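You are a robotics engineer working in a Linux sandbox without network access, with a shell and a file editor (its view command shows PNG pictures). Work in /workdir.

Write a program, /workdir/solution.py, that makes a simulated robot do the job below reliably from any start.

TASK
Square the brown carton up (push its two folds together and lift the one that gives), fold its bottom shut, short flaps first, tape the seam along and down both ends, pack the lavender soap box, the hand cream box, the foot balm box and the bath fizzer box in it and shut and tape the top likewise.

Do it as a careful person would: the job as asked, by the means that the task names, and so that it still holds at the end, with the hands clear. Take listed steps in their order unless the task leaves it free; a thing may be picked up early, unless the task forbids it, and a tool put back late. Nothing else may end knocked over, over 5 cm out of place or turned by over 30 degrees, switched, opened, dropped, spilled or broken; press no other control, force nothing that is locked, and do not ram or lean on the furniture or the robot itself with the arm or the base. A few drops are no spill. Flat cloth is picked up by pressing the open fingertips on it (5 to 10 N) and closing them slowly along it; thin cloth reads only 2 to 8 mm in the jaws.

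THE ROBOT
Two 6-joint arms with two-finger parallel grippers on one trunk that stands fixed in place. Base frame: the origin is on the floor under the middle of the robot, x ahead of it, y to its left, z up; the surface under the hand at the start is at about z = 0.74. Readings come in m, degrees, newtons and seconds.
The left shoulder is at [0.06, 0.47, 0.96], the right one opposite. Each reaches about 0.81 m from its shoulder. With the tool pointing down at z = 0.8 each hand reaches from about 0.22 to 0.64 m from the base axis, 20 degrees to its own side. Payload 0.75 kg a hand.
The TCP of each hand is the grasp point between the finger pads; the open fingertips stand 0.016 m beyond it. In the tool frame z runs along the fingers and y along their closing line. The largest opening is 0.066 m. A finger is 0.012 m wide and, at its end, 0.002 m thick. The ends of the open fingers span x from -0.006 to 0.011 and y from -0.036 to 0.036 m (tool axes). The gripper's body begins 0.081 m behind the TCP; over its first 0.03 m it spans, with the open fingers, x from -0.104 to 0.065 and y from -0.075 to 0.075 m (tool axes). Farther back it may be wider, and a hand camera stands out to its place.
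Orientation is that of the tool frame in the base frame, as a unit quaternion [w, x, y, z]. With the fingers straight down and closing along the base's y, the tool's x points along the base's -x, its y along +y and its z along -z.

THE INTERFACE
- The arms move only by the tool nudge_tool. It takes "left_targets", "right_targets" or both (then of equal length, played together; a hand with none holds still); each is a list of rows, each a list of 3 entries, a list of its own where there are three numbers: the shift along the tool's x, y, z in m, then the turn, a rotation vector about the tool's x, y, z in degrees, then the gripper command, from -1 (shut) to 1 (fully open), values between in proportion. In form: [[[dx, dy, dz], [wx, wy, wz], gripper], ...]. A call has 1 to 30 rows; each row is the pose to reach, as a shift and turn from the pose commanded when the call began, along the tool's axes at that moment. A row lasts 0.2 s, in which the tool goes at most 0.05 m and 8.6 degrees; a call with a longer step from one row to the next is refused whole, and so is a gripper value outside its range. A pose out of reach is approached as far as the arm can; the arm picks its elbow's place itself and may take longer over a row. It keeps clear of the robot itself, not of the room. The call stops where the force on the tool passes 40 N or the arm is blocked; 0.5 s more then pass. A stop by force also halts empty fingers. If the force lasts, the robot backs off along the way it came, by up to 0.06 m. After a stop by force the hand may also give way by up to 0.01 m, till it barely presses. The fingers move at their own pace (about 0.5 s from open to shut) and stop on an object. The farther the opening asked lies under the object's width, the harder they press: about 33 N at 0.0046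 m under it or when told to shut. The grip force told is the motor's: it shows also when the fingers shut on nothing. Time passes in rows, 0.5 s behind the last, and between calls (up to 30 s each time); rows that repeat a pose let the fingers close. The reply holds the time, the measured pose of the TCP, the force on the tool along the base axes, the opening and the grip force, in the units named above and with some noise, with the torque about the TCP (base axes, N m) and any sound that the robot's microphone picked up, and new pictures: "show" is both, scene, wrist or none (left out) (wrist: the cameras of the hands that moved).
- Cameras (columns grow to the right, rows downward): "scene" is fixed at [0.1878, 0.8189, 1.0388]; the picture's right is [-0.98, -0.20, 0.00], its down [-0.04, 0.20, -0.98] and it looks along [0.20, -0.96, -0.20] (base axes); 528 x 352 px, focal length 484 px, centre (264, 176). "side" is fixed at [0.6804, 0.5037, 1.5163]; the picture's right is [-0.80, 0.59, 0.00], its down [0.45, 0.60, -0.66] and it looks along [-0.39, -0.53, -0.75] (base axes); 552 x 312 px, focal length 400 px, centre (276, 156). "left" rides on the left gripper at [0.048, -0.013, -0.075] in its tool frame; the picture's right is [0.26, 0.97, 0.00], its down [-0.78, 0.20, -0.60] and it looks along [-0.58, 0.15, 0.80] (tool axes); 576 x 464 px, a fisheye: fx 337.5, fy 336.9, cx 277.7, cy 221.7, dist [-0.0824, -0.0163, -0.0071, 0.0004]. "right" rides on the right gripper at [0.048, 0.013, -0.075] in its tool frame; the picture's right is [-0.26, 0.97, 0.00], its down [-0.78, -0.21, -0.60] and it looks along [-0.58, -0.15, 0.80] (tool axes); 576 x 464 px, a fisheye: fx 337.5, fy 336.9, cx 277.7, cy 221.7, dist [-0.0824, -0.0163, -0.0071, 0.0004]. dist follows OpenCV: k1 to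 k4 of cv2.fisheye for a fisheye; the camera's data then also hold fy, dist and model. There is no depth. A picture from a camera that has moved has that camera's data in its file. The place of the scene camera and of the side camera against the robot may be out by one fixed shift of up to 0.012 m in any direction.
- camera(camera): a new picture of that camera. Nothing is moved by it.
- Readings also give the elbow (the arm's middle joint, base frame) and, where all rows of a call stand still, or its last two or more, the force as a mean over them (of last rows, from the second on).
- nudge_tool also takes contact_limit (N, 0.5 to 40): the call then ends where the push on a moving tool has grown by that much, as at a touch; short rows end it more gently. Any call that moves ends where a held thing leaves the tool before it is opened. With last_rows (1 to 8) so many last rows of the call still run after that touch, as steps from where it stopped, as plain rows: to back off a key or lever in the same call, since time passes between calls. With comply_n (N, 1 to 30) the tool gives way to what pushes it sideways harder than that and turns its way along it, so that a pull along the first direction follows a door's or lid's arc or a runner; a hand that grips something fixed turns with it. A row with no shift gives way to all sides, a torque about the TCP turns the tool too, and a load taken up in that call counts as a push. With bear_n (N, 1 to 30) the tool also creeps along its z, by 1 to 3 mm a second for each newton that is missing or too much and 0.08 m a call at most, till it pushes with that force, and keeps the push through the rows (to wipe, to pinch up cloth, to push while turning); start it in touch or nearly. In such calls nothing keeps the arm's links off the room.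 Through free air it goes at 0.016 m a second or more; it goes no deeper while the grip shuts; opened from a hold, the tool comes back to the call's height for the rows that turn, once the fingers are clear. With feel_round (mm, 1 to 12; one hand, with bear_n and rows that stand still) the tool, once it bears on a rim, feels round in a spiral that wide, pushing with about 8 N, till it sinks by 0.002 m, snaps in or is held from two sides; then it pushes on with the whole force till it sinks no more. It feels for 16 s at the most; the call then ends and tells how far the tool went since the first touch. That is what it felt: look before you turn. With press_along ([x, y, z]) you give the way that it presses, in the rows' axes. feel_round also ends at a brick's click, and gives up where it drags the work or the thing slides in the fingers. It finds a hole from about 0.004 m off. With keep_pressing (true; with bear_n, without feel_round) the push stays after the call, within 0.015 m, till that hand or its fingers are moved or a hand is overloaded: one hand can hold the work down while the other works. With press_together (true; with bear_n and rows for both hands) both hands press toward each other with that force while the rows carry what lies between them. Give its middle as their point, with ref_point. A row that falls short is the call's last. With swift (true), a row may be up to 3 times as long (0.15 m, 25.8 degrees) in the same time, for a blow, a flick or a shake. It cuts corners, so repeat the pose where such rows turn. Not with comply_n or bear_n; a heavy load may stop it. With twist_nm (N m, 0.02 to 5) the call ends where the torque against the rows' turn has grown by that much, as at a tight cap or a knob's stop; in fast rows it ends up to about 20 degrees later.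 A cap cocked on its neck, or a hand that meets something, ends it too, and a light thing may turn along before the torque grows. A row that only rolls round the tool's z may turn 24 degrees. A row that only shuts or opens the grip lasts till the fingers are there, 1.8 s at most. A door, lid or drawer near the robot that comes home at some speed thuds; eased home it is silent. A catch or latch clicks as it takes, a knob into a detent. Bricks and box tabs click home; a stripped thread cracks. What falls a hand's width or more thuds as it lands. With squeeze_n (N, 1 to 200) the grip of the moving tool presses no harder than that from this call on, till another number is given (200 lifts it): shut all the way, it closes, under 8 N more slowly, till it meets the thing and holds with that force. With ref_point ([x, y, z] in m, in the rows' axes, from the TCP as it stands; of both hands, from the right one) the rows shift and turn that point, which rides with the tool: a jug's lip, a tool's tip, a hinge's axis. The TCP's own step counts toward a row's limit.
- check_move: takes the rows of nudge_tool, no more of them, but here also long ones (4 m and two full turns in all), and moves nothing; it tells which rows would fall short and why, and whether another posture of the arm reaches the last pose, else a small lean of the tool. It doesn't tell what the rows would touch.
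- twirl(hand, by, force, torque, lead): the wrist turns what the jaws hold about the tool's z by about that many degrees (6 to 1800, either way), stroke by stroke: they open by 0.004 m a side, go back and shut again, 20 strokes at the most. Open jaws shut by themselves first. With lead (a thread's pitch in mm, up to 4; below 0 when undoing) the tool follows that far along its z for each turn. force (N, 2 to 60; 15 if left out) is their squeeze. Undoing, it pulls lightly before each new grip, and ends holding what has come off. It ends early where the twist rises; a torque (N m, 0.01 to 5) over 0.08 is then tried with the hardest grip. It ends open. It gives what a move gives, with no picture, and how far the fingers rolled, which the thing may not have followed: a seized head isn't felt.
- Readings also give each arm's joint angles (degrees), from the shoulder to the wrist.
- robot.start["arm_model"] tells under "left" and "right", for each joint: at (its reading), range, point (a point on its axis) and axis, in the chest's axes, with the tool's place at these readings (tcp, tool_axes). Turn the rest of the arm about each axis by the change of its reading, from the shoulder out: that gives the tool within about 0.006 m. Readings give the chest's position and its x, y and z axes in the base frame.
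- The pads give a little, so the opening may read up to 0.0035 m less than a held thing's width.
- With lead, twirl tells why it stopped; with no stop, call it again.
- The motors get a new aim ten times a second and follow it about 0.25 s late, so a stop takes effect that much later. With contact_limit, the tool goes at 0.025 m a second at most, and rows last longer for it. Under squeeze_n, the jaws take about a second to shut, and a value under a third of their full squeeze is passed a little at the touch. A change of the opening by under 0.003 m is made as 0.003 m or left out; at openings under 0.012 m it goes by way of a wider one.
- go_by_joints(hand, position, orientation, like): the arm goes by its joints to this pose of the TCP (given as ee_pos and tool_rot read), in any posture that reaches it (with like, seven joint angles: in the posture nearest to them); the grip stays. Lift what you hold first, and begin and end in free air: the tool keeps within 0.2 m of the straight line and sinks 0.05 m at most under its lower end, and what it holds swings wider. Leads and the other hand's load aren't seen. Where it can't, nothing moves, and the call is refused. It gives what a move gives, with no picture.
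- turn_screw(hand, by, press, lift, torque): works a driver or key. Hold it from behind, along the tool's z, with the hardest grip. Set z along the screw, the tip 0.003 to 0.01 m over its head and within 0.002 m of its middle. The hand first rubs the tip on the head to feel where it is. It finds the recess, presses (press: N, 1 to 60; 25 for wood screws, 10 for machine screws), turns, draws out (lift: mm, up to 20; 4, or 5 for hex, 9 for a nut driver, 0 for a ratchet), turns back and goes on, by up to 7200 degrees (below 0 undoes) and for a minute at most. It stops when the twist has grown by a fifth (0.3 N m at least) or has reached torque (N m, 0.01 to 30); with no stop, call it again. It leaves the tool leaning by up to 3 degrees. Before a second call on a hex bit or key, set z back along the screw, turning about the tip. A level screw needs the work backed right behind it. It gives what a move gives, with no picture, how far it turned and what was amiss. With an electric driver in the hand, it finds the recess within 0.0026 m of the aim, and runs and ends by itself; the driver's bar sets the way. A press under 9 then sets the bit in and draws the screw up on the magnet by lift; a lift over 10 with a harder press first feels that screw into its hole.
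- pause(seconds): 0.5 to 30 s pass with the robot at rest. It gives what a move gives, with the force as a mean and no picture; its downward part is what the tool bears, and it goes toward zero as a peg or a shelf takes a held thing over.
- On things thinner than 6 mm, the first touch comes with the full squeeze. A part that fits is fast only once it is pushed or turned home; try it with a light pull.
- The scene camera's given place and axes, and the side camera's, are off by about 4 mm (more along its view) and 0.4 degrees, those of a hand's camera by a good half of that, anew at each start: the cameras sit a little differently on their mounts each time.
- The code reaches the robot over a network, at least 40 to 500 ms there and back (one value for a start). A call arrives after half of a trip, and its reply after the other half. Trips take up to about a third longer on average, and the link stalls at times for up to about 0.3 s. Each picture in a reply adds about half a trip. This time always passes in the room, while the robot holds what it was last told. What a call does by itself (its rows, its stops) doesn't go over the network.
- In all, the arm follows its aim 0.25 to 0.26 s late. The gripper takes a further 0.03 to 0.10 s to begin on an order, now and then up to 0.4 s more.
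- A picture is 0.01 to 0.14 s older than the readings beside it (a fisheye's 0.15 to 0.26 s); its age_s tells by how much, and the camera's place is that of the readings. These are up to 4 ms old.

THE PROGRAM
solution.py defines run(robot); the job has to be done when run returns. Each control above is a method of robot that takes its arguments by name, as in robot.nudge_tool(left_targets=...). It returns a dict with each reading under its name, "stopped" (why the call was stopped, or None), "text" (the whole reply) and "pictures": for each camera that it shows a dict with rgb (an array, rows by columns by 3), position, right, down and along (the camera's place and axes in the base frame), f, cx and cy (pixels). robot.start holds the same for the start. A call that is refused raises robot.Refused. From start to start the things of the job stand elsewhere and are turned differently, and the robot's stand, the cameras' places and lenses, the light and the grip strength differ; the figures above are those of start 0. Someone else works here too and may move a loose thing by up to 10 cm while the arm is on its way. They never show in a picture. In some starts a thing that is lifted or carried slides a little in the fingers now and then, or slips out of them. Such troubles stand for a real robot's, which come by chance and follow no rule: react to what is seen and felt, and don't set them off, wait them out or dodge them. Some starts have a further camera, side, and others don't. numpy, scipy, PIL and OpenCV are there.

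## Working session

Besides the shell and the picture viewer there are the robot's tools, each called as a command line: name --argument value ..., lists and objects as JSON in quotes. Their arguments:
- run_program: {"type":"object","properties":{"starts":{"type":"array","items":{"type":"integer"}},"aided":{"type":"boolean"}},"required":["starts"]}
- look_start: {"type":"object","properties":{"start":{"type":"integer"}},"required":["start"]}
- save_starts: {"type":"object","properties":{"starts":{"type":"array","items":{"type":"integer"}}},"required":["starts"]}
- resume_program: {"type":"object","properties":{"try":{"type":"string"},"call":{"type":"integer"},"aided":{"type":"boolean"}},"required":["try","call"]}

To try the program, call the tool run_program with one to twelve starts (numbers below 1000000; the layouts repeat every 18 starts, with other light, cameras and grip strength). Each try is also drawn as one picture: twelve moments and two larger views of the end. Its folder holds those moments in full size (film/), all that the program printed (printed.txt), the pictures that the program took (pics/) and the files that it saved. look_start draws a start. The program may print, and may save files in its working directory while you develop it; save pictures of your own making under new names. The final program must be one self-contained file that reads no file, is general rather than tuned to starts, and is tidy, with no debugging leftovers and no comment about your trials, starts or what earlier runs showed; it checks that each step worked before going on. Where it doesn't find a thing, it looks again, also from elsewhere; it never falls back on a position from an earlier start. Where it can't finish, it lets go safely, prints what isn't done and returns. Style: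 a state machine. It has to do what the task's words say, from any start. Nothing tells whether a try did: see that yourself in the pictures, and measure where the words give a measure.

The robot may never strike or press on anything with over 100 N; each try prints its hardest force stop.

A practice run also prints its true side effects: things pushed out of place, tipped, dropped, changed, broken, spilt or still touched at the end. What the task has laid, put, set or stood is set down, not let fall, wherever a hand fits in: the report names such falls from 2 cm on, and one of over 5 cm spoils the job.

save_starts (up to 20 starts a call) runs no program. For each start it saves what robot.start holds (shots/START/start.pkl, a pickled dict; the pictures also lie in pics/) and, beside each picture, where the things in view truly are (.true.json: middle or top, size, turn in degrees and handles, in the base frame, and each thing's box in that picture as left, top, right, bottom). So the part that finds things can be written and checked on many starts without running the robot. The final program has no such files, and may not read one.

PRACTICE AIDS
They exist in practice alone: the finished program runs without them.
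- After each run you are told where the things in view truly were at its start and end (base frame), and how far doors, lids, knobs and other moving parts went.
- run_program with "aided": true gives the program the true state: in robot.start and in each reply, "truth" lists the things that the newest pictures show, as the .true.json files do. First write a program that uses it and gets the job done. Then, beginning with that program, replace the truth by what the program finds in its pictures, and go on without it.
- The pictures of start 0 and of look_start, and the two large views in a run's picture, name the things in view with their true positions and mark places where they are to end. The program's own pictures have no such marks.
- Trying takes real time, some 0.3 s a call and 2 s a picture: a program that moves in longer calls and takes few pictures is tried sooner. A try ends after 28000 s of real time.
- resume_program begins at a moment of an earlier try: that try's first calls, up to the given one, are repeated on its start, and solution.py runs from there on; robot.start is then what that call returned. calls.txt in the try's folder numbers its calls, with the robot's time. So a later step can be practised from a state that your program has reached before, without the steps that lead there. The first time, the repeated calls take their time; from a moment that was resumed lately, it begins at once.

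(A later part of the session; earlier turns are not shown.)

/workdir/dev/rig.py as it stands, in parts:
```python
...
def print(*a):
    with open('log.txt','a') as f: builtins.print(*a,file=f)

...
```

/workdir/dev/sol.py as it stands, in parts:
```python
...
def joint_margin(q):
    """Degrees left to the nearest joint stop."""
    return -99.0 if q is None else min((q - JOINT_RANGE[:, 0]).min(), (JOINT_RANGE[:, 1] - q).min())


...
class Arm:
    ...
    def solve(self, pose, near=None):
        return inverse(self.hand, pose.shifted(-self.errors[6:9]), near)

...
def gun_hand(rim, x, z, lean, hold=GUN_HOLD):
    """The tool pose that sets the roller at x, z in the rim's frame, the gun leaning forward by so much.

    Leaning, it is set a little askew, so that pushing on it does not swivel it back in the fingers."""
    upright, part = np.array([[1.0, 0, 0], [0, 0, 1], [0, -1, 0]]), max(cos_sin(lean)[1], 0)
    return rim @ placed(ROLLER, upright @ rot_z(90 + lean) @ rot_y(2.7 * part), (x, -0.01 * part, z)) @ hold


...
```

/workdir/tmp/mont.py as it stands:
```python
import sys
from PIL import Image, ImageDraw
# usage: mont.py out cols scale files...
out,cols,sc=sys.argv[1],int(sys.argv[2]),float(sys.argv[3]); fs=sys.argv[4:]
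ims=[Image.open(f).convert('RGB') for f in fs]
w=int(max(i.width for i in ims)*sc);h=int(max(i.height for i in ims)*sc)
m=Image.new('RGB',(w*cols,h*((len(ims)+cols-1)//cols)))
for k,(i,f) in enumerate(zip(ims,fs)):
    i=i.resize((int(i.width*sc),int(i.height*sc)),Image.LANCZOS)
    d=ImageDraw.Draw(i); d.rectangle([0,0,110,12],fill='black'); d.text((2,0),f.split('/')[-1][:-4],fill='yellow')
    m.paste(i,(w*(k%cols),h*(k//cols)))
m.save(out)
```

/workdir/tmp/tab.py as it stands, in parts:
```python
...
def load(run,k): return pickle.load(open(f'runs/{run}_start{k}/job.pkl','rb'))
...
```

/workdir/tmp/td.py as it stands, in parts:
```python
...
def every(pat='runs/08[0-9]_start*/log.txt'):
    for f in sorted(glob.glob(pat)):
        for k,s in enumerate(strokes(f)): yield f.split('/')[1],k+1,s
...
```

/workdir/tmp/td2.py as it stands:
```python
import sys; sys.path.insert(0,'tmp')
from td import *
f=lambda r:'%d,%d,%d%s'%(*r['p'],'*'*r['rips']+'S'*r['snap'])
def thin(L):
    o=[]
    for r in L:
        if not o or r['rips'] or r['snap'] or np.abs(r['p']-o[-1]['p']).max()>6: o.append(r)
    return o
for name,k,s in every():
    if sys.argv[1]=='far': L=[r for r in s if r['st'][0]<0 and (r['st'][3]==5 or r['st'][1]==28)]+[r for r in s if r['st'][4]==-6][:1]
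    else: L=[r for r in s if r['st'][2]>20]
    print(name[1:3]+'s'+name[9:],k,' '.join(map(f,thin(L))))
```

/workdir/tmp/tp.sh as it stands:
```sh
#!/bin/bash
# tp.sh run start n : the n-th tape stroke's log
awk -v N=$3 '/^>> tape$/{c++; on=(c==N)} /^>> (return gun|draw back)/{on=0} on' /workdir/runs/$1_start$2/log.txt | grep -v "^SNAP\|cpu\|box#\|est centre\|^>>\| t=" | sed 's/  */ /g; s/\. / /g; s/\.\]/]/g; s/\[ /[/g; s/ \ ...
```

View /workdir/tmp/m1.png

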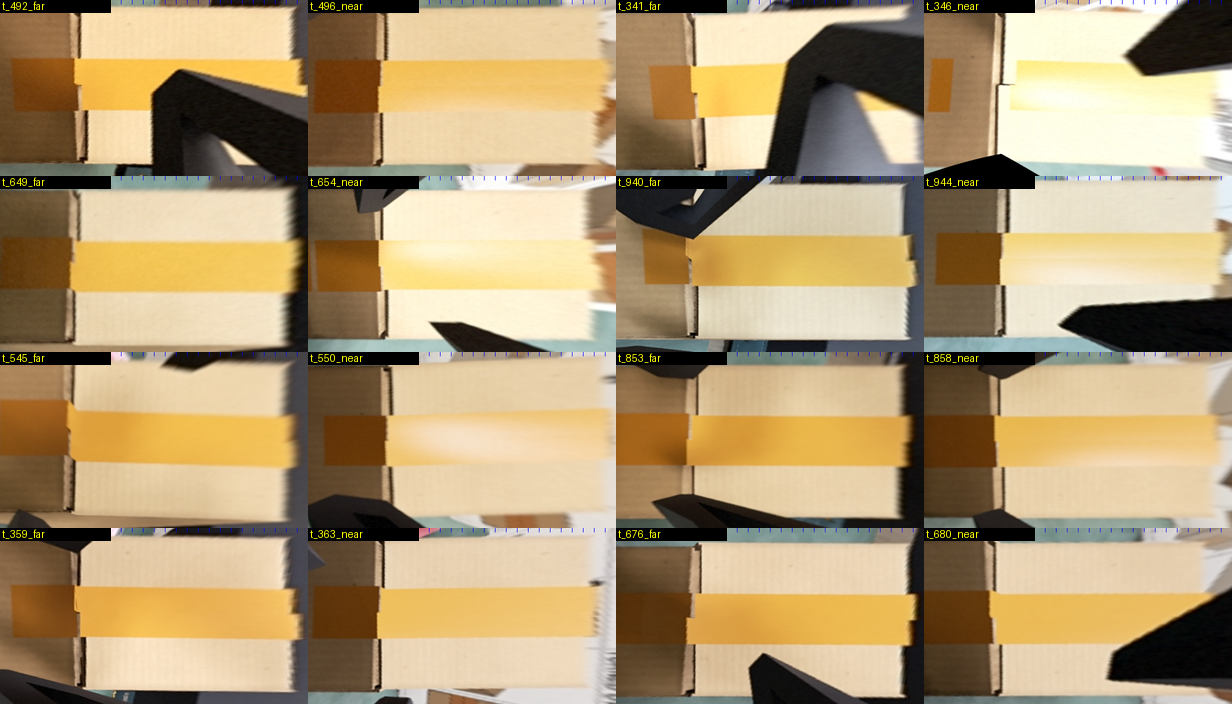

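```bash
cd /workdir && cat > tmp/td3.py <<'E'
import sys; sys.path.insert(0,'tmp')
from td import *
f=lambda r:'(%d,%d,%d th%.0f tw%.0f)%s'%(*r['p'],r['th'],r['rot'][1],'*'*r['rips']+'S'*r['snap'])
for name,k,s in every():
    top=[r for r in s if r['st'][2]==-3 and r['st'][4]<=-6][-1:]
    L=[r for r in s if r['st'][2]==73 and r['st'][0]==90]
    L=L[:1]+L[-1:]
    print(name[1:3]+'s'+name[9:],k,' '.join(map(f,top+L)))
E
python3 tmp/td3.py; bash tmp/tp.sh 083 15 1 | tail -9
```

```text
82s3 1 (81,5,15 th0 tw4)* (87,-3,36 th-0 tw1)* (88,3,14 th-1 tw1)
83s12 1 (98,9,14 th-1 tw-1)* (95,-5,26 th8 tw-2) (94,-1,12 th3 tw-2)
83s12 2 (108,4,14 th-0 tw-4) (95,-10,26 th7 tw-4) (90,-1,12 th2 tw-1)
83s13 1 (104,6,14 th-2 tw-2) (75,-4,19 th23 tw-2)S (73,-2,13 th10 tw-0)*
83s13 2 (107,9,11 th-2 tw-2) (73,1,19 th23 tw-2)S (72,10,13 th8 tw-0)*
83s13 3 (110,7,10 th-2 tw-2) (74,-1,17 th23 tw-3)S (76,5,13 th7 tw-0)*
83s13 4 (109,2,8 th-1 tw-2) (74,0,15 th19 tw-3)S (77,1,14 th5 tw-0)*
83s15 1 (86,8,15 th0 tw2)* (88,-3,28 th8 tw-0) (87,2,13 th4 tw-1)
83s15 2 (98,4,14 th-0 tw-1)* (95,-10,22 th1 tw-4) (92,-8,13 th1 tw-3)
83s16 1 (98,16,14 th-2 tw-1)S (84,1,21 th16 tw-2) (80,5,14 th8 tw0)*
83s16 2 (96,1,14 th1 tw1)* (88,-1,18 th16 tw-2) (83,1,13 th7 tw-0)*
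83s16 3 (97,-1,14 th0 tw-1)* (89,-16,26 th18 tw-2)S (83,-4,13 th6 tw-1)*
83s16 4 (105,9,13 th-1 tw-2) (86,-8,25 th16 tw-2) (82,8,13 th5 tw-0)*
83s17 1 (93,2,14 th-0 tw1)* (94,-6,22 th7 tw-1) (92,-3,13 th4 tw1)
83s17 2 (94,4,14 th-1 tw1)* (96,-2,19 th8 tw-3) (93,1,12 th3 tw-0)
83s17 3 (111,7,9 th-1 tw-4) (95,-6,22 th9 tw-4) (86,2,13 th3 tw1)
83s17 4 (110,5,8 th-2 tw-3) (86,-10,19 th13 tw-3) (78,-2,12 th4 tw1)*
83s22 1 (117,14,0 th-3 tw-6) (103,-9,14 th9 tw-5) (92,2,12 th4 tw0)
83s22 2 (118,11,3 th-4 tw-6) (103,-4,14 th4 tw-6) (94,5,12 th1 tw2)
83s22 3 (110,13,11 th-2 tw-3) (81,6,18 th16 tw-2) (83,6,13 th8 tw1)*
83s22 4 (118,9,-2 th-1 tw-6) (103,-11,14 th10 tw-5) (90,3,12 th3 tw1)
83s22 5 (109,-1,12 th2 tw-4) (110,-23,20 th4 tw-6) (91,2,12 th1 tw-0)
83s23 1 (97,-6,15 th1 tw-0)* (90,-18,33 th32 tw1) (86,-13,15 th21 tw0)S
83s23 2 (95,0,15 th2 tw1)* (91,-9,28 th16 tw-0) (88,-6,13 th7 tw-0)
83s23 3 (97,3,15 th-0 tw-1)* (91,-8,26 th2 tw-2) (95,-2,12 th1 tw-2)
83s25 1 (100,9,15 th-0 tw-2) (92,3,24 th7 tw-3) (91,8,12 th2 tw-1)
83s25 2 (96,9,15 th0 tw-0) (92,4,22 th6 tw-3) (89,5,14 th2 tw-1)*S
83s25 3 (99,8,14 th-1 tw-1)* (90,-7,27 th20 tw-0)S (89,-5,13 th9 tw-1)
83s25 4 (99,11,15 th-0 tw-1)* (89,-2,22 th16 tw-2) (85,0,14 th6 tw-0)
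83s27 1 (97,11,14 th-1 tw-1)* (89,1,23 th14 tw-2) (85,5,13 th5 tw-0)
83s27 2 (86,2,14 th0 tw2)* (93,-14,26 th2 tw-3) (93,-4,13 th1 tw-2)
#303 [30 17 -3 1 -8] err [-1 -3 0] w 21.6 G33 F [-7 -4 4] TRUE [18 6 14] rot [-0.2 2.4] th -0.0 < rip>
#305 [70 16 -3 1 -8] err [1 -2 1] w 21.6 G33 F [-5 -5 4] TRUE [60 7 14] rot [-0.7 1.7] th -0.2 < rip, rip>
#307 [96 16 -3 1 -8] err [0 -3 0] w 21.6 G33 F [-4 -6 4] TRUE [86 8 15] rot [-0.2 1.5] th 0.4 < rip>
#311 [90 28 73 0 0] err [-1 2 -2] w 21.6 G33 F [-2 4 -4] TRUE [88 -3 28] rot [-1.7 -0.5] th 7.9
#313 [90 16 73 0 -5] err [1 -2 1] w 21.6 G33 F [-2 4 0] TRUE [87 2 13] rot [-1.8 -0.9] th 4.2
#315 [121 -9 73 0 0] err [0 2 -4] w 21.6 G33 F [-4 4 -3] TRUE [118 -3 -8] rot [-1.4 -0.8] th 3.0
#317 [115 -12 73 -5 0] err [5 1 -5] w 22.0 G33 F [3 -1 -2] TRUE [117 3 -27] rot [-3.1 -6.2] th 0.2
#319 [108 -13 73 -5 0] err [2 2 0] w 22.2 G33 F [5 -4 -5] TRUE [117 11 -36] rot [-5.4 -7.8] th -1.8
#321 [105 -22 72 -5 0] err [0 3 -4] w 22.2 G33 F [5 -1 -3] TRUE [117 10 -42] rot [-5.8 -7.7] th -1.8 < snap, rip>
```

```bash
cd /workdir && ls runs/083_start16/pics | grep right.png | tr '\n' ' '; grep -n "SNAP" runs/083_start16/log.txt | head -14; grep -n "SNAP" runs/083_start12/log.txt | head -14
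```

```text
000_right.png 005_right.png 011_right.png 017_right.png 024_right.png 030_right.png 037_right.png 041_right.png 046_right.png 050_right.png 054_right.png 058_right.png 063_right.png 143_right.png 147_right.png 153_right.png 192_right.png 217_right.png 235_right.png 264_right.png 278_right.png 294_right.png 297_right.png 300_right.png 309_right.png 315_right.png 417_right.png 427_right.png 442_right.png 445_right.png 448_right.png 456_right.png 462_right.png 546_right.png 556_right.png 571_right.png 574_right.png 577_right.png 585_right.png 590_right.png 679_right.png 689_right.png 704_right.png 707_right.png 710_right.png 720_right.png 726_right.png 3:SNAP calibrate call 16 t 18.4
7:SNAP take_stock call 87 t 183.4
16:SNAP clear_tray call 89 t 193.2
25:SNAP align_flat call 109 t 233.5
29:SNAP sight_flat call 111 t 237.8
33:SNAP open_flat call 141 t 325.9
39:SNAP straighten call 163 t 372.5
47:SNAP stand_up call 186 t 424.9
53:SNAP fold_short_flaps call 203 t 462.5
58:SNAP fold_long_flaps call 219 t 499.2
65:SNAP fetch_gun call 251 t 572.0
69:SNAP tape call 270 t 607.2
100:SNAP tape_end call 324 t 683.9
121:SNAP draw_back call 351 t 719.1
3:SNAP calibrate call 16 t 16.5
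7:SNAP take_stock call 86 t 169.9
16:SNAP clear_tray call 88 t 179.7
25:SNAP align_flat call 107 t 212.4
29:SNAP sight_flat call 109 t 215.9
33:SNAP open_flat call 140 t 303.4
39:SNAP straighten call 162 t 347.3
47:SNAP stand_up call 185 t 396.7
53:SNAP fold_short_flaps call 202 t 429.9
58:SNAP fold_long_flaps call 219 t 464.0
65:SNAP fetch_gun call 252 t 531.8
69:SNAP tape call 271 t 564.6
95:SNAP tape_end call 308 t 616.6
115:SNAP draw_back call 335 t 649.3
```

```bash
cd /workdir && python3 tmp/mont.py tmp/m1.png 2 1.0 runs/083_start16/pics/309_right.png runs/083_start16/pics/315_right.png runs/083_start16/v_313_scene.png runs/083_start16/v_335_scene.png
```

```text
(no output)
```

View /workdir/tmp/m1.png

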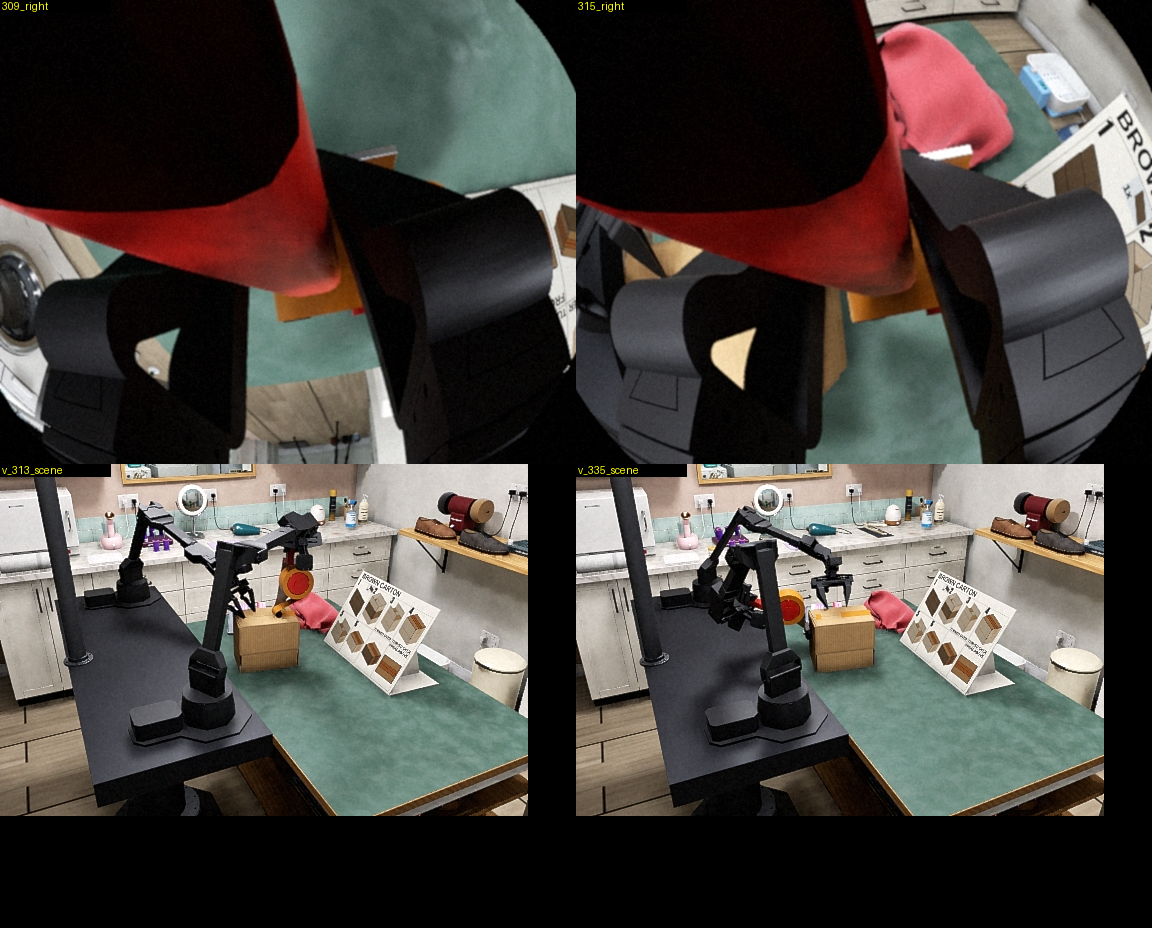

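```bash
cd /workdir
python3 - <<'E'
import pickle,sys
sys.path.insert(0,'dev')
import sol
from sol import *
c,v,t=pickle.load(open('runs/083_start16/fit_258.pkl','rb'))
print(t['tape gun'])
E
sed -n '/^class View/,/^def fit_outline/p' src/30_camera.py | head -130; grep -n "def is_" -A3 src/*.py
```

```text
{'name': 'tape gun', 'centre': [0.576, -0.587, 0.769], 'size': [0.307, 0.125, 0.058], 'yaw': -1.0, 'tilt': 0, 'foot_top_z': [0.74, 0.798], 'handles': [[0.482, -0.603, 0.769]]}
class View:
    """A picture from a hand's fisheye camera, with the place it was taken from."""

    def __init__(self, picture, arm):
        self.focal, self.centre = vec(picture["f"], picture["fy"]), vec(picture["cx"], picture["cy"])
        self.dist = np.array(picture["dist"], float)
        self.hand, self.joints, self.mount = arm.hand, arm.read_joints(), arm.read_pose().inv() @ camera_pose(picture)
        self.pose = true_camera(arm.hand, self.joints, self.mount, arm.errors)
        self.rgb = np.asarray(picture["rgb"])
        self.clear = self.unobstructed(arm.width)
        self.gains = arm.gains = self.white_balance(arm.gains)

    def bend(self, angle):
        t = np.minimum(angle, 1.25) ** 2
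        k = self.dist
        return 1 + t * (k[0] + t * (k[1] + t * (k[2] + t * k[3])))

    def project(self, points, pose=None):
        q = (pose or self.pose).inv() @ points
        radius = np.hypot(q[..., 0], q[..., 1]) + 1e-12
        angle = np.arctan2(radius, q[..., 2])
        return self.centre + self.focal * q[..., :2] * (angle * self.bend(angle) / radius)[..., None]

    def unobstructed(self, opening):
        """1 where the picture shows the room, 0 on the fingers and outside the lens's circle."""
        mask = np.zeros(self.rgb.shape[:2], np.uint8)
        cv2.circle(mask, tuple(int(v) for v in self.centre), 305, 1, -1)
        for side in (-1, 1):
            corners = (FINGER_CORNERS + (0, opening / 2, 0)) * (1, side, 1)
            hull = cv2.convexHull(self.project(corners, self.mount).astype(np.int32))
            cv2.fillConvexPoly(mask, hull, 0)
            cv2.polylines(mask, [hull], True, 0, 26)
        mask[:2] = mask[-2:] = mask[:, :2] = mask[:, -2:] = 0
        return mask

    def white_balance(self, gains):
        """Gains that give the green table top its usual colour; the given ones where too little of it shows."""
        pixels = cv2.blur(self.rgb, (3, 3))[::3, ::3][self.clear[::3, ::3] > 0].astype(float)
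        (r, g, b), total = pixels.T, pixels.sum(1) + 30
        green = (np.abs((g - r) / total - 0.08) < 0.05) & (np.abs((g - b) / total - 0.02) < 0.05) & (total > 170)
        return MAT_COLOUR / np.median(pixels[green], axis=0) if green.sum() > 1500 else gains

    def colours(self):
        return cv2.GaussianBlur(self.rgb.astype(np.float32), (0, 0), 0.8) * self.gains.astype(np.float32)

    def evidence(self, test):
        """A picture of how well each pixel passes a colour test, from -1 to 1; 0 where the room is hidden."""
        colours = self.colours()
        r, g, b = (colours / (colours.sum(2, keepdims=True) + 30)).transpose(2, 0, 1)
        return np.clip(test(r, g, b), -1, 1).astype(np.float32) * self.clear

    def sample(self, image, points, pose=None):
        """An image's values at a grid of points in the room."""
        pixels = self.project(points, pose).astype(np.float32)
        return cv2.remap(image, pixels[..., 0], pixels[..., 1], cv2.INTER_LINEAR)

    def shows(self, pixels):
        return map_coordinates(self.clear, [pixels[..., 1], pixels[..., 0]], order=0) > 0


def is_mat(r, g, b):
    return np.minimum(g - r - 0.032, 0.16 - (g - r)) / 0.03


def is_surely_mat(r, g, b):
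    return np.minimum(is_mat(r, g, b), (g - b + 0.005) / 0.015)


def is_not_mat(r, g, b):
    return -is_mat(r, g, b)


def is_card(r, g, b):
    return np.minimum((2 * r - g - b - 0.05) / 0.13, (g - b - 0.02) / 0.04)


def is_red(r, g, b):
    return np.minimum((r - 2 * g + b - 0.08) / 0.1, (r - b - 0.06) / 0.06)


def is_tape(r, g, b):
    return np.minimum((r - b - 0.25) / 0.1, (g - b - 0.05) / 0.05)


def is_grey(r, g, b):
    return np.minimum(is_not_mat(r, g, b), np.minimum(0.05 - (r - b), r + g + b - 0.88) / 0.03)


# ---------------------------------------------------------------- outlines

def plan_grid(frame, reach, step, height):
    """Points of a level square grid in a frame; rows follow y, columns x."""
    axis = np.arange(-round(reach / step), round(reach / step) + 1) * step
    x, y = np.meshgrid(axis, axis)
    return frame @ np.stack([x, y, np.full_like(x, height)], -1)


def match_plan(evidence, grid, parts, yaws):
    """Where on the table convex parts, seen from above, best fit evidence laid out on a grid. Returns (place, score)."""
    step = grid[0, 1, 0] - grid[0, 0, 0]
    half = int(np.linalg.norm(np.vstack(parts)[:, :2], axis=1).max() / step) + 6
    best = (None, -np.inf)
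    for yaw in yaws:
        inside = np.zeros((2 * half + 1,) * 2, np.uint8)
        for part in parts:
            corners = 8 * (half + (part @ rot_z(yaw).T)[:, :2] / step)
            cv2.fillConvexPoly(inside, cv2.convexHull(np.round(corners).astype(np.int32)), 1, shift=3)
        band = np.ones((9, 9), np.uint8)
        kernel = 2.0 * inside - 0.5 * cv2.erode(inside, band) - cv2.dilate(inside, band)
        score = cv2.filter2D(evidence, -1, kernel / np.abs(kernel).sum(), borderType=cv2.BORDER_CONSTANT)
        if score.max() > best[1]:
            best = (on_table(*grid[np.unravel_index(score.argmax(), score.shape)][:2], yaw), score.max())
    return best


def find_edges(view, image, pixels, normal, span, least, colours=None):
    """The strongest fall of an image along each normal, within span pixels, and which of them are clear edges.

    With colours given, an edge is put where they change fastest within that fall."""
    steps = np.arange(-span - 2, span + 2.01, 0.5)
    lines = pixels[:, None] + steps[None, :, None] * normal[:, None]
    if len(pixels) == 0:
        return pixels, np.zeros(0, bool)
    values, seen = cv2.remap(image, lines.astype(np.float32), None, cv2.INTER_LINEAR), view.shows(lines)
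    reach = 2 if colours is None else 6
    fall = (values[:, 6 - reach:len(steps) - 6 - reach] - values[:, 6 + reach:len(steps) - 6 + reach])
    fall *= seen[:, :-12] & seen[:, 12:]
    sharpness = fall
    if colours is not None:
        tints = cv2.remap(colours, lines.astype(np.float32), None, cv2.INTER_LINEAR)
src/30_camera.py:82:def is_mat(r, g, b):
src/30_camera.py-83-    return np.minimum(g - r - 0.032, 0.16 - (g - r)) / 0.03
src/30_camera.py-84-
src/30_camera.py-85-
src/30_camera.py:86:def is_surely_mat(r, g, b):
src/30_camera.py-87-    return np.minimum(is_mat(r, g, b), (g - b + 0.005) / 0.015)
src/30_camera.py-88-
src/30_camera.py-89-
src/30_camera.py:90:def is_not_mat(r, g, b):
src/30_camera.py-91-    return -is_mat(r, g, b)
src/30_camera.py-92-
src/30_camera.py-93-
src/30_camera.py:94:def is_card(r, g, b):
src/30_camera.py-95-    return np.minimum((2 * r - g - b - 0.05) / 0.13, (g - b - 0.02) / 0.04)
src/30_camera.py-96-
src/30_camera.py-97-
src/30_camera.py:98:def is_red(r, g, b):
src/30_camera.py-99-    return np.minimum((r - 2 * g + b - 0.08) / 0.1, (r - b - 0.06) / 0.06)
src/30_camera.py-100-
src/30_camera.py-101-
src/30_camera.py:102:def is_tape(r, g, b):
src/30_camera.py-103-    return np.minimum((r - b - 0.25) / 0.1, (g - b - 0.05) / 0.05)
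src/30_camera.py-104-
src/30_camera.py-105-
src/30_camera.py:106:def is_grey(r, g, b):
src/30_camera.py-107-    return np.minimum(is_not_mat(r, g, b), np.minimum(0.05 - (r - b), r + g + b - 0.88) / 0.03)
src/30_camera.py-108-
src/30_camera.py-109-
--
src/62_boxes.py:7:def is_pink(r, g, b):
src/62_boxes.py-8-    return np.minimum(np.minimum(r - g, r - b) - 0.05, b - g + 0.005) / 0.03
src/62_boxes.py-9-
src/62_boxes.py-10-
src/62_boxes.py:11:def is_purple(r, g, b):
src/62_boxes.py-12-    return np.minimum(np.minimum(r - g - 0.01, b - g - 0.02), b - r + 0.015) / 0.02
src/62_boxes.py-13-
src/62_boxes.py-14-
src/62_boxes.py:15:def is_green(r, g, b):
src/62_boxes.py-16-    return np.minimum(g - r - 0.09, g - b - 0.04) / 0.03
src/62_boxes.py-17-
src/62_boxes.py-18-
src/62_boxes.py:19:def is_yellow(r, g, b):
src/62_boxes.py-20-    return np.minimum(g - b - 0.15, r - g + 0.02) / 0.04
src/62_boxes.py-21-
src/62_boxes.py-22-
```

```bash
cd /workdir && cat src/20_motion.py
```

```text
# ------------------------------------------------------------------ motion

ROW_TIME, ROW_SHIFT, ROW_TURN, LONGEST_ROW = 0.2, 0.04, 6.5, vec(0.049, 8.4)
FELL_SHORT = "a row fell short"
OPEN, SHUT = 0.066, 0.0
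FINGERTIP = vec(0.004, 0, 0.016)
NO_LOAD = np.zeros((0, 3))
JOINT_STIFFNESS = vec(1.25, 4.0, 3.5, 0.7, 1.5, 0.5)  # N m a degree


class Arm:
    """One arm. Poses are true ones; `errors` tells how the motors' readings differ from them."""

    def __init__(self, hand, reply):
        self.hand = hand
        self.errors = np.zeros(15)
        self.reply = reply
        self.sent, self.unsure = self.read_pose(), False
        self.opening = OPEN
        self.holds, self.load, self.source = None, NO_LOAD, None
        self.trim = np.zeros(6)
        self.drift = np.zeros(6)
        self.gains = np.ones(3)
        self.lens = View(reply["pictures"][hand], self)
        self.q = self.joints()

    def read_pose(self):
        w, x, y, z = self.reply[self.hand + "_tool_rot"]
        return Pose(self.reply[self.hand + "_ee_pos"], Rotation.from_quat([x, y, z, w]).as_matrix())

    def read_joints(self):
        told = np.delete(self.reply[self.hand + "_joint angles"], 2) * JOINT_SIGN[self.hand]
        q = inverse(self.hand, self.read_pose(), told)
        return q if q is not None and np.abs(q - told).max() < 1 else told

    def joints(self):
        return self.read_joints() + self.errors[:6]

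    def place(self, q):
        return forward(self.hand, q).shifted(self.errors[6:9])

    def solve(self, pose, near=None):
        return inverse(self.hand, pose.shifted(-self.errors[6:9]), near)

    @property
    def pose(self):
        """Where the tool is."""
        return self.place(self.joints())

    @property
    def target(self):
        """Where the tool was last asked to be."""
        return self.place(self.q)

    @property
    def width(self):
        return self.reply[self.hand + "_width"]

    @property
    def force(self):
        return np.array(self.reply[self.hand + "_ft_force"])

    def has_grip(self):
        """Whether there is still something between the fingers."""
        return self.width > 0.012

    def miss(self, touch):
        """From where a touch should be to where that point of the tool is."""
        return self.pose @ touch.point - touch.at

    def slopes(self, q, point):
        """How a point of the tool moves with each joint, in m a radian."""
        return np.array([self.place(q + e) @ point - self.place(q) @ point for e in 0.01 * np.eye(6)]) / np.radians(0.01)

    def give(self, q, force, point):
        """How far the soft joints have to be overdriven to push with this force at a point of the tool."""
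        return self.slopes(q, point) @ force / JOINT_STIFFNESS

    def stiffness(self, point):
        """The force it takes to displace a point of the tool, in N a metre."""
        slopes = self.slopes(self.q, point)
        return np.linalg.inv(slopes.T @ (np.radians(1 / JOINT_STIFFNESS)[:, None] * slopes))

    def pushing(self, pose):
        """The pose to ask for so that the tool pushes as a touch demands."""
        q = self.solve(pose, self.q) if isinstance(pose, Touch) else None
        return pose if q is None else self.place(q + self.give(q, pose.force, pose.point))

    def lag(self, q):
        """How far the joints are expected to rest from their command, by weight and friction."""
        shoulder, elbow = gravity_load(self.hand, q)
        sag = vec(0, 0.14 * shoulder - 0.5, 0.1 * elbow - 0.3, 0.1, 0.1, 0)
        friction = vec(0.08, 0.2 + 0.08 * abs(shoulder), 0.28, 0.25, 0.2, 0.2)
        return sag - friction * self.drift

    def turn(self, change):
        """Note which way the joints go. A trim outlasts neither a reversal nor a long way."""
        drift = np.clip(self.drift + change / 0.3, -1, 1)
        self.trim, self.drift = self.trim * np.exp(-0.7 * np.abs(drift - self.drift) - np.abs(change).max() / 30), drift

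    def command(self, q):
        """The pose to send so that the joints come to q. It steps over a straight wrist, on which a row would stall."""
        self.turn(q - self.q)
        self.q = q
        sent = q - self.errors[:6] - self.lag(q) + self.trim
        sent[4] = np.copysign(max(abs(sent[4]), 1.5), sent[4])
        return forward(self.hand, sent)

    def astray(self):
        """Whether the tool is farther from its command than soft joints can explain."""
        distance, angle = self.read_pose().gap(self.sent)
        return distance > 0.07 or angle > 14

    def halted(self, sent):
        """Take over the pose at which a call was stopped. A stop also lets an idle arm go slack."""
        self.sent, self.unsure = sent, True
        q = inverse(self.hand, self.sent, self.read_joints())
        q = (self.read_joints() if q is None else q) + self.errors[:6] - self.trim
        self.q = q + self.lag(q)


class Rig:
    """The two arms and their cameras."""

    def __init__(self, robot):
        self.robot = robot
        self.arms = {hand: Arm(hand, robot.start) for hand in HANDS}
        self.left, self.right = self.arms["left"], self.arms["right"]
        self.heard = ""

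    def call(self, name, **arguments):
        reply = getattr(self.robot, name)(**arguments)
        for arm in self.arms.values():
            if arm.hand + "_ee_pos" in reply:
                arm.reply = reply
        self.heard += " ".join(re.findall(r"heard:( .*)", reply["text"]))
        return reply

    def wait(self, seconds=0.5):
        self.call("pause", seconds=seconds)

    def look(self, hand):
        """A picture from a hand's camera, taken when the hand has come to rest."""
        self.wait()
        return View(self.call("camera", camera=hand)["pictures"][hand], self.arms[hand])

    def play(self, tracks, **options):
        """Run rows of (joints, opening) for one or both hands. Returns why it stopped, or None."""
        arms = [self.arms[hand] for hand in tracks]
        poses, openings = [[arm.sent for arm in arms]], [None]
        for row in zip(*tracks.values()):
            last, new = poses[-1], [arm.command(q) for arm, (q, _) in zip(arms, row)]
            count = int(np.max([np.array(a.gap(b)) / LONGEST_ROW for a, b in zip(last, new)])) + 1
            poses += [[a.toward(b, (i + 1) / count) for a, b in zip(last, new)] for i in range(count)]
            openings += [[opening for _, opening in row]] * count
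        first, leeway = 0, 0.02
        while first < len(poses) - 1:
            paths, rows = list(zip(*poses[first:first + 29])), {}
            for arm, path, widths in zip(arms, paths, zip(*openings[first + 1:first + 29])):
                steps = [path[0].inv() @ pose for pose in path[1:]]
                rows[arm.hand + "_targets"] = [[s.p.tolist(), to_rotvec(s.R).tolist(), float(np.clip(2 * w / OPEN - 1, -1, 1))]
                                               for s, w in zip(steps, widths)]
                arm.opening = widths[-1]
            reply = self.call("nudge_tool", **rows, **options)
            stopped, short = reply["stopped"], re.search(r"\(row (\d+):.*? short by ([\d.]+) m and ([\d.]+)", reply["text"])
            count = int(short.group(1)) if short else len(paths[0]) - 1
            first += count
            leeway -= max(float(short.group(2)), 0.004 * float(short.group(3)), 0.004) if short else 0
            for arm, path in zip(arms, paths):
                arm.sent = self.stopped_at(arm, path, reply["text"]) if stopped else path[count]
                if arm.astray():
                    arm.sent, leeway = arm.read_pose(), -1
                arm.unsure |= bool(short)
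            if stopped or leeway < 0:
                for arm in self.arms.values() if stopped else arms:
                    arm.halted(arm.sent if arm in arms else arm.read_pose())
                return stopped or FELL_SHORT
        return None

    @staticmethod
    def stopped_at(arm, poses, text):
        """The commanded pose after a stop: the measured one, or the point on the rows' line nearest to it."""
        here = arm.read_pose()
        row = re.search(r"in row (\d+)", text)
        if "on the row's line" not in text or not row:
            return here
        poses, nearest = poses[:int(row.group(1)) + 1], []
        for a, b in zip(poses, poses[1:]):
            step = b.p - a.p
            nearest.append(a.toward(b, np.clip((here.p - a.p) @ step / (step @ step + 1e-12), 0, 1)))
        return min(nearest, key=lambda pose: np.linalg.norm(pose.p - here.p))

    def anchor(self, hand):
        """In free air: if the commanded pose is in doubt, as after a stop, command the present one outright."""
        arm = self.arms[hand]
        if not arm.unsure and np.all(np.array(arm.pose.gap(arm.target)) < (0.028, 3.5)):
            return
        pose = arm.command(arm.joints())
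        with suppress(self.robot.Refused):
            self.call("go_by_joints", hand=hand, position=pose.p.tolist(), like=list(arm.reply[hand + "_joint angles"]),
                      orientation=np.roll(Rotation.from_matrix(pose.R).as_quat(), 1).tolist())
            arm.sent, arm.unsure = pose, False

    def move(self, *paths, **options):
        """Like lead, where nothing should stop the hands."""
        stopped = self.lead(*paths, **options)
        expect(not stopped, f"the hands were stopped: {stopped}")

    def lead(self, left=None, right=None, speed=0.12, turn=30.0, hold=0, opening=None, **options):
        """Straight lines through poses (one, or a list) for one or both hands, in step. Returns why they stopped, or None."""
        paths = {hand: list(map(self.arms[hand].pushing, path if isinstance(path, list) else [path]))
                 for hand, path in zip(HANDS, (left, right)) if path is not None}
        tracks = {hand: [] for hand in paths}
        last = {hand: self.arms[hand].target for hand in paths}
        for k in range(max(map(len, paths.values()))):
            goal = {hand: path[min(k, len(path) - 1)] for hand, path in paths.items()}
            distance, angle = np.max([last[hand].gap(goal[hand]) for hand in paths], axis=0)
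            count = max(1, int(np.ceil(max(distance / min(speed * ROW_TIME, ROW_SHIFT * 0.8),
                                           angle / min(turn * ROW_TIME, ROW_TURN)) - 1e-3)))
            for hand, track in tracks.items():
                arm = self.arms[hand]
                for i in range(count):
                    q = arm.solve(last[hand].toward(goal[hand], (i + 1) / count), track[-1][0] if track else arm.q)
                    if joint_margin(q - arm.errors[:6] if q is not None else None) < 0:
                        raise Trouble(f"the {hand} hand cannot reach {np.round(goal[hand].p, 3)}")
                    track.append((q, arm.opening if opening is None else opening))
            last = goal
        return self.play({hand: track + track[-1:] * hold for hand, track in tracks.items()}, **options)

    def swing(self, hand, postures):
        """Go by the joints through these postures."""
        arm, track = self.arms[hand], []
        for last, q in zip([arm.q] + postures, postures):
            fine = [arm.place(between) for between in np.linspace(last, q, 9)]
            distance, angle = 8 * np.max([a.gap(b) for a, b in zip(fine, fine[1:])], axis=0)
            straight = np.abs(np.linspace(last[4], q[4], 50) - arm.errors[4]).min() < 4
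            rows = max(distance / (ROW_SHIFT * 0.8), angle / ROW_TURN, np.abs(q - last).max() / 8, 1) * (1.5 if straight else 1)
            track += list(np.linspace(last, q, 1 + int(np.ceil(rows)))[1:])
        return self.play({hand: [(q, arm.opening) for q in track]})

    def grip(self, hand, opening, hold=4, **options):
        return self.play({hand: [(self.arms[hand].q, opening)] * hold}, **options)

    def settle(self, *hands, within=0.002):
        """In free air: trim the command till the tool rests where it was asked to."""
        for _ in range(4):
            off = [self.arms[hand] for hand in hands]
            off = [arm for arm in off if np.any(np.array(arm.pose.gap(arm.target)) > (within, 1.0))]
            if not off:
                return
            for arm in off:
                change, trim = arm.q - arm.joints(), arm.trim
                arm.turn(change * (np.abs(change) > 0.1))
                arm.trim = np.clip(trim + 0.8 * change, -2.5, 2.5)
            self.play({arm.hand: [(arm.q, arm.opening)] * 2 for arm in off})
```

```bash
cd /workdir && cat > tmp/sg.py <<'E'
import sys,pickle,glob,re; sys.path.insert(0,'dev')
import sol
from sol import *
np.set_printoptions(precision=0,suppress=True,linewidth=170)
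def load(run,label,k=0):
    ts=[float(l.split()[-1]) for l in open(f'runs/{run}/log.txt') if l.startswith('SNAP %s '%label)]
    ns=[int(l.split()[3]) for l in open(f'runs/{run}/log.txt') if l.startswith('SNAP %s '%label)]
    for f in glob.glob('snaps/%.1f_*'%ts[k]):
        j=pickle.load(open(f,'rb'))
        if j[1]==label and j[2]==ns[k]: return j[0]
if __name__=='__main__':
  for run,k in (('083_start12',0),('083_start13',0),('083_start23',0),('083_start16',0),('083_start23',2),('083_start15',1),('083_start27',1)):
    J=load(run,'tape_end',k); s=J.stroke; a=J.right
    print(run,k,np.round(s.rim.p*1e3),round(s.rim.yaw),'q now',s.q)
    q=s.q
    for lean in (-3,10,22,35,48,60,73):
        for l in np.linspace(lean-12,lean,7)[1:] if lean>-3 else [lean]:
            r=a.solve(gun_hand(s.rim,.095,.025,l,s.hold),q)
            q=q if r is None else r
        print('   ',lean,q,'margin %.0f'%joint_margin(q))
E
python3 tmp/sg.py; grep -n "JOINT_RANGE\|def joint_margin" -A3 src/10_geometry.py | head -30; sed -n '/def packing_place/,/def picking_ease/p;/def closing_ease/,/def fetch_gun/p' src/80_job.py
```

```text
083_start12 0 [400. -87. 912.] 165 q now [ 43.  -1.  97.  45.  42. 127.]
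    -3 [ 44.  -1.  94.  41.  45. 131.] margin 44
    10 [ 54.  -7. 100.  22.  33. 141.] margin 34
    22 [ 66. -10. 106.  -8.  25. 164.] margin 11
    35 [ 78. -11. 112. -52.  26. 199.] margin -24
    48 [ 89.  -7. 116. -81.  36. 222.] margin -47
    60 [ 96.  -1. 120. -95.  47. 231.] margin -56
    73 [ 102.    8.  122. -106.   59.  236.] margin -61
083_start13 0 [391. -84. 912.] 167 q now [ 42.  -1.  93.  39.  49. 131.]
    -3 [ 43.  -1.  92.  38.  50. 133.] margin 42
    10 [ 54.  -8.  99.  20.  38. 142.] margin 33
    22 [ 65. -12. 106.  -7.  30. 162.] margin 13
    35 [ 78. -12. 112. -46.  30. 194.] margin -19
    48 [ 89.  -9. 117. -75.  39. 217.] margin -42
    60 [ 97.  -3. 121. -91.  50. 228.] margin -53
    73 [ 103.    7.  124. -102.   62.  235.] margin -60
083_start23 0 [405. -93. 912.] 161 q now [ 42.  -1.  94.  37.  45. 135.]
    -3 [ 43.  -1.  91.  34.  46. 139.] margin 36
    10 [ 54.  -6.  97.  13.  36. 151.] margin 24
    22 [ 66.  -9. 103. -16.  31. 173.] margin 2
    35 [ 78.  -8. 108. -51.  34. 200.] margin -25
    48 [ 88.  -4. 112. -75.  42. 218.] margin -43
    60 [ 95.   2. 115. -89.  52. 226.] margin -51
    73 [101.  11. 117. -99.  63. 232.] margin -57
083_start16 0 [399. -92. 912.] 170 q now [ 40.  -0.  93.  43.  52. 126.]
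    -3 [ 40.  -0.  91.  41.  53. 128.] margin 47
    10 [ 51.  -8. 100.  27.  40. 133.] margin 42
    22 [ 62. -13. 107.   4.  30. 149.] margin 26
    35 [ 75. -15. 115. -39.  26. 184.] margin -9
    48 [ 87. -13. 121. -76.  34. 215.] margin -40
    60 [ 96.  -7. 126. -94.  45. 229.] margin -54
    73 [ 103.    2.  129. -106.   59.  237.] margin -62
083_start23 2 [ 394. -119.  844.] 161 q now [ 41.  -4. 111.  51.  35. 118.]
    -3 [ 41.  -4. 108.  46.  36. 123.] margin 52
    10 [ 53. -10. 114.  22.  23. 141.] margin 34
    22 [ 66. -12. 119. -28.  18. 185.] margin -10
    35 [ 79. -10. 123. -73.  28. 225.] margin -50
    48 [ 90.  -3. 125. -91.  42. 239.] margin -64
    60 [ 98.   6. 126. -99.  55. 245.] margin -70
    73 [ 103.   17.  125. -104.   67.  247.] margin -72
083_start15 1 [391. -94. 844.] 161 q now [ 46.  -2. 111.  54.  28. 118.]
    -3 [ 46.  -2. 109.  48.  30. 124.] margin 51
    10 [ 58.  -7. 113.  16.  18. 149.] margin 26
    22 [ 70.  -8. 116. -43.  17. 203.] margin -28
    35 [ 82.  -5. 119. -80.  28. 234.] margin -59
    48 [ 92.   2. 120. -94.  43. 243.] margin -68
    60 [  99.   10.  120. -100.   55.  245.] margin -70
    73 [ 103.   21.  119. -105.   66.  246.] margin -71
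083_start27 1 [384. -94. 844.] 161 q now [ 48.  -1. 111.  60.  25. 112.]
    -3 [ 48.  -1. 109.  53.  27. 120.] margin 55
    10 [ 59.  -5. 113.  21.  14. 145.] margin 30
    22 [ 70.  -6. 116. -52.  14. 212.] margin -37
    35 [ 82.  -3. 118. -86.  27. 240.] margin -65
    48 [ 91.   3. 119. -98.  41. 246.] margin -71
    60 [  98.   11.  119. -104.   53.  247.] margin -72
    73 [ 102.   22.  118. -109.   64.  247.] margin -72
135:JOINT_RANGE = np.array([[-175, 175], [-104, 70], [2, 178], [-175, 175], [-105, 126], [-175, 175]], float)
136-UPPER_ARM, FOREARM, HAND = vec(0.06, 0, 0.3), 0.3, 0.2
137-
138-
--
172:def joint_margin(q):
173-    """Degrees left to the nearest joint stop."""
174:    return -99.0 if q is None else min((q - JOINT_RANGE[:, 0]).min(), (JOINT_RANGE[:, 1] - q).min())
175-
176-
177-def gravity_load(hand, q):
    def packing_place(self):
        """The best place to pack in: well on the table, and as far from the left shoulder as that hand reaches down into it."""
        x = max(0.32, self.table.outline[:, 0, 0].min() + 0.055)
        return on_table(x, SHOULDER["left"][1] - np.sqrt(0.54 ** 2 - (x - SHOULDER["left"][0]) ** 2), 188)

    def picking_ease(self, boxes, rim):
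    def closing_ease(self, carton):
        """For the bottom: long flaps, tape and turning over. For the top, where it cannot be moved in between: all flaps and tape."""
        plan = folding_plan(carton.rim, min(*carton.angles[::2], 50) - 5) + taping_plan(carton.rim)
        if carton.depth == ON_BOTTOM:
            return self.ease(creasing_plan(carton) + plan, "carton")
        shut = Carton(carton.rim, carton.depth, [90] * 4)
        swept = np.vstack([shut.at(flipped(shut, angle, 0.02)).points() for angle in (45, 90, 135)])
        return min(self.ease(plan + flipping_plan(shut), "carton"), self.clearance(swept, "carton") / 0.015)

    def fold_short_flaps(self):
        """Fold both short flaps in and crease them, so that they stay down."""
        if self.carton.depth == ON_FLAPS:
            self.place_carton(lambda carton: self.ease(creasing_plan(carton), "carton"), CREASING_PLACE)
        else:
            self.place_carton(self.closing_ease, TOP_PLACE)
        carton = self.carton
        self.take_up(creasing_plan(carton), (0.054, 0.054))
        self.work(crease, carton, (0, 0.055, 0.054, 0.015), speed=0.06)
        self.settle(*HANDS, within=0.003)
        self.work(crease, carton, *[(angle, radius, 0.054, 0, force) for angle, radius, force in (
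            (0, 0.055, 0), (20, 0.052, 2), (45, 0.048, 3), (70, 0.044, 5), (90, 0.04, 6), (110, 0.038, 6))], speed=0.05)
        for angle, opening in ((130, 0.036), (145, 0.028), (155, 0.022)):
            self.work(crease, carton, (angle, 0.036, opening, 0, 7), opening=opening, speed=0.02, hold=2, squeeze_n=15)
        self.wait(5)
        self.work(crease, carton, (130, 0.036, 0.054), (90, 0.04, 0.054), (50, 0.05, 0.054, 0.02), opening=0.054, speed=0.06, squeeze_n=200)
        self.rise(*HANDS, height=0.045)
        self.carton.angles[1::2] = 90
        return "fold_long_flaps"

    def fold_long_flaps(self):
        """Fold both long flaps over and leave the left hand holding them down."""
        self.find_carton()
        if self.carton.depth == ON_FLAPS:
            self.place_carton(self.closing_ease, BOTTOM_PLACE)
        rim, first = self.carton.rim, min(*self.carton.angles[::2], 50) - 5
        self.take_up(folding_plan(rim, first), (OPEN, SHUT))
        self.work(fold, rim, (first, 0.055, 0.015), speed=0.06)
        self.settle(*HANDS, within=0.003)
        self.work(fold, rim, *[(angle, np.interp(angle, (35, 90), (0.055, 0.043)), 0, np.interp(angle, (-60, 35, 90), (0, 4, 8)))
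                               for angle in np.linspace(first + 10, 90, 8)], speed=0.05)
        expect(all(self.arms[hand].miss(fold(rim, hand, 90, 0.043))[2] < 0.012 for hand in HANDS), "the long flaps do not go down")
        self.move([hold_seam(rim, *stage) for stage in ((0, 7, 7), (42, 7, 7), (42, 0, 15))], turn=20, hold=1)
        self.left.holds, self.left.source = "flaps", hold_seam(rim, 42, 0, 15)
        self.carton.angles[::2] = 90
        self.move(right=[fold(rim, "right", 90, 0.04, 0.01), fold(rim, "right", 90, 0.04, 0.06).shifted(rim.R @ (0, 0.04, 0))], speed=0.06)
        return "fetch_gun"

    def fetch_gun(self):
```

```bash
cd /workdir && cat > tmp/td4.py <<'E'
import sys; sys.path.insert(0,'tmp')
from td import *
np.set_printoptions(precision=1,suppress=True)
P={'free far':lambda r:r['st'][0]==-128,'far first':lambda r:r['st'][0]==-100 and r['st'][1]==-50,'far up':lambda r:r['st'][1]==-12 and r['st'][0]<0,
 'over':lambda r:r['st'][0]==-94 and r['st'][1]==28,'land':lambda r:r['st'][4]==-6,'top1':lambda r:r['st'][0]==-40,'top2':lambda r:r['st'][0]==30 ,'top3':lambda r:r['st'][0]==70 and r['st'][2]==-3,
 'lean free':lambda r:r['st'][0]==90 and r['st'][1]==28,'feel':lambda r:r['st'][0]==90 and r['st'][4]==-5,'corner':lambda r:r['st'][0]==121,'wall1':lambda r:r['st'][0]==108,'wall2':lambda r:r['st'][2]==68}
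for k,f in P.items():
    A=[]
    for name,j,s in every('runs/083*/log.txt'):
        L=[r for r in s if f(r)]
        if L and not(name.endswith('17') and j==4 and k in('corner','wall1','wall2')):
            r=L[-1]; y=r['p'][1]; A.append((y,y+r['err'][1],y+r['err'][1]+3.5*r['rot'][0],r['rot'][0],r['th'],r['rot'][1],r['p'][0]+r['err'][0]-r['st'][0],r['p'][2]+r['err'][2]-r['st'][1]))
    A=np.array(A); print('%-10s'%k,len(A),'mean',A.mean(0),'sd',A.std(0))
E
echo "cols: y, y+err, y+err+swivel, rot_y, th, twist, dx, dz"; python3 tmp/td4.py
```

```text
cols: y, y+err, y+err+swivel, rot_y, th, twist, dx, dz
free far   30 mean [-5.4 -3.7 -2.   0.5  0.4 -0.5  2.1  0.6] sd [3.7 3.4 3.4 0.5 0.7 0.3 1.7 3. ]
far first  30 mean [ -7.8  -4.8  -2.1   0.8   1.4   4.6 -15.9  -0.6] sd [4.1 4.1 3.3 0.8 0.7 1.3 4.5 3.1]
far up     30 mean [ -5.8  -5.9  -3.5   0.7   2.6   8.3 -29.9   0.9] sd [ 3.5  3.6  3.6  1.   1.   3.  11.4  3.2]
over       30 mean [ 0.2  0.1 -0.9 -0.3 -0.2  0.6 -2.  -2.8] sd [6.3 6.5 3.3 1.7 2.1 1.3 5.5 3.1]
land       30 mean [-0.   0.9 -1.  -0.5 -0.9  0.3 -0.7 -2.5] sd [6.  6.  3.2 1.6 1.6 1.3 5.2 3.1]
top1       30 mean [ 3.1  2.2 -0.9 -0.9 -1.2 -0.6  2.2 -1.3] sd [5.3 4.9 3.  1.4 1.4 2.  6.9 4.1]
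top2       30 mean [ 5.6  5.2  2.3 -0.8 -0.8 -0.9  3.3 -1.1] sd [4.3 4.9 2.6 1.3 1.2 1.9 6.9 4.2]
top3       30 mean [ 5.9  5.3  2.5 -0.8 -0.6 -1.2  4.2 -0.7] sd [4.6 4.7 2.7 1.1 1.  2.  7.  4.6]
lean free  30 mean [-2.7 -1.7 -6.8 -1.4 11.  -2.5  0.9 -9.6] sd [5.3 5.  2.6 1.2 7.2 1.5 5.4 5.7]
feel       30 mean [ 0.7 -2.5 -6.  -1.   5.1 -0.3 -1.6 -2.4] sd [5.  4.6 3.1 0.9 3.9 1.  4.8 2.7]
corner     29 mean [-2.9 -1.9 -5.6 -1.1  1.4 -1.6  0.8 -5.6] sd [6.8 6.2 3.6 1.5 1.4 1.3 5.1 6.5]
wall1      29 mean [  6.    5.6  -6.1  -3.3  -1.9  -6.7  11.6 -21.8] sd [8.8 8.7 4.1 1.8 1.4 2.5 4.  9.1]
wall2      27 mean [  8.    7.9  -6.3  -4.1  -2.   -7.6  15.6 -23.9] sd [10.3 10.   4.3  2.2  1.9  2.4  4.1  8.9]
```

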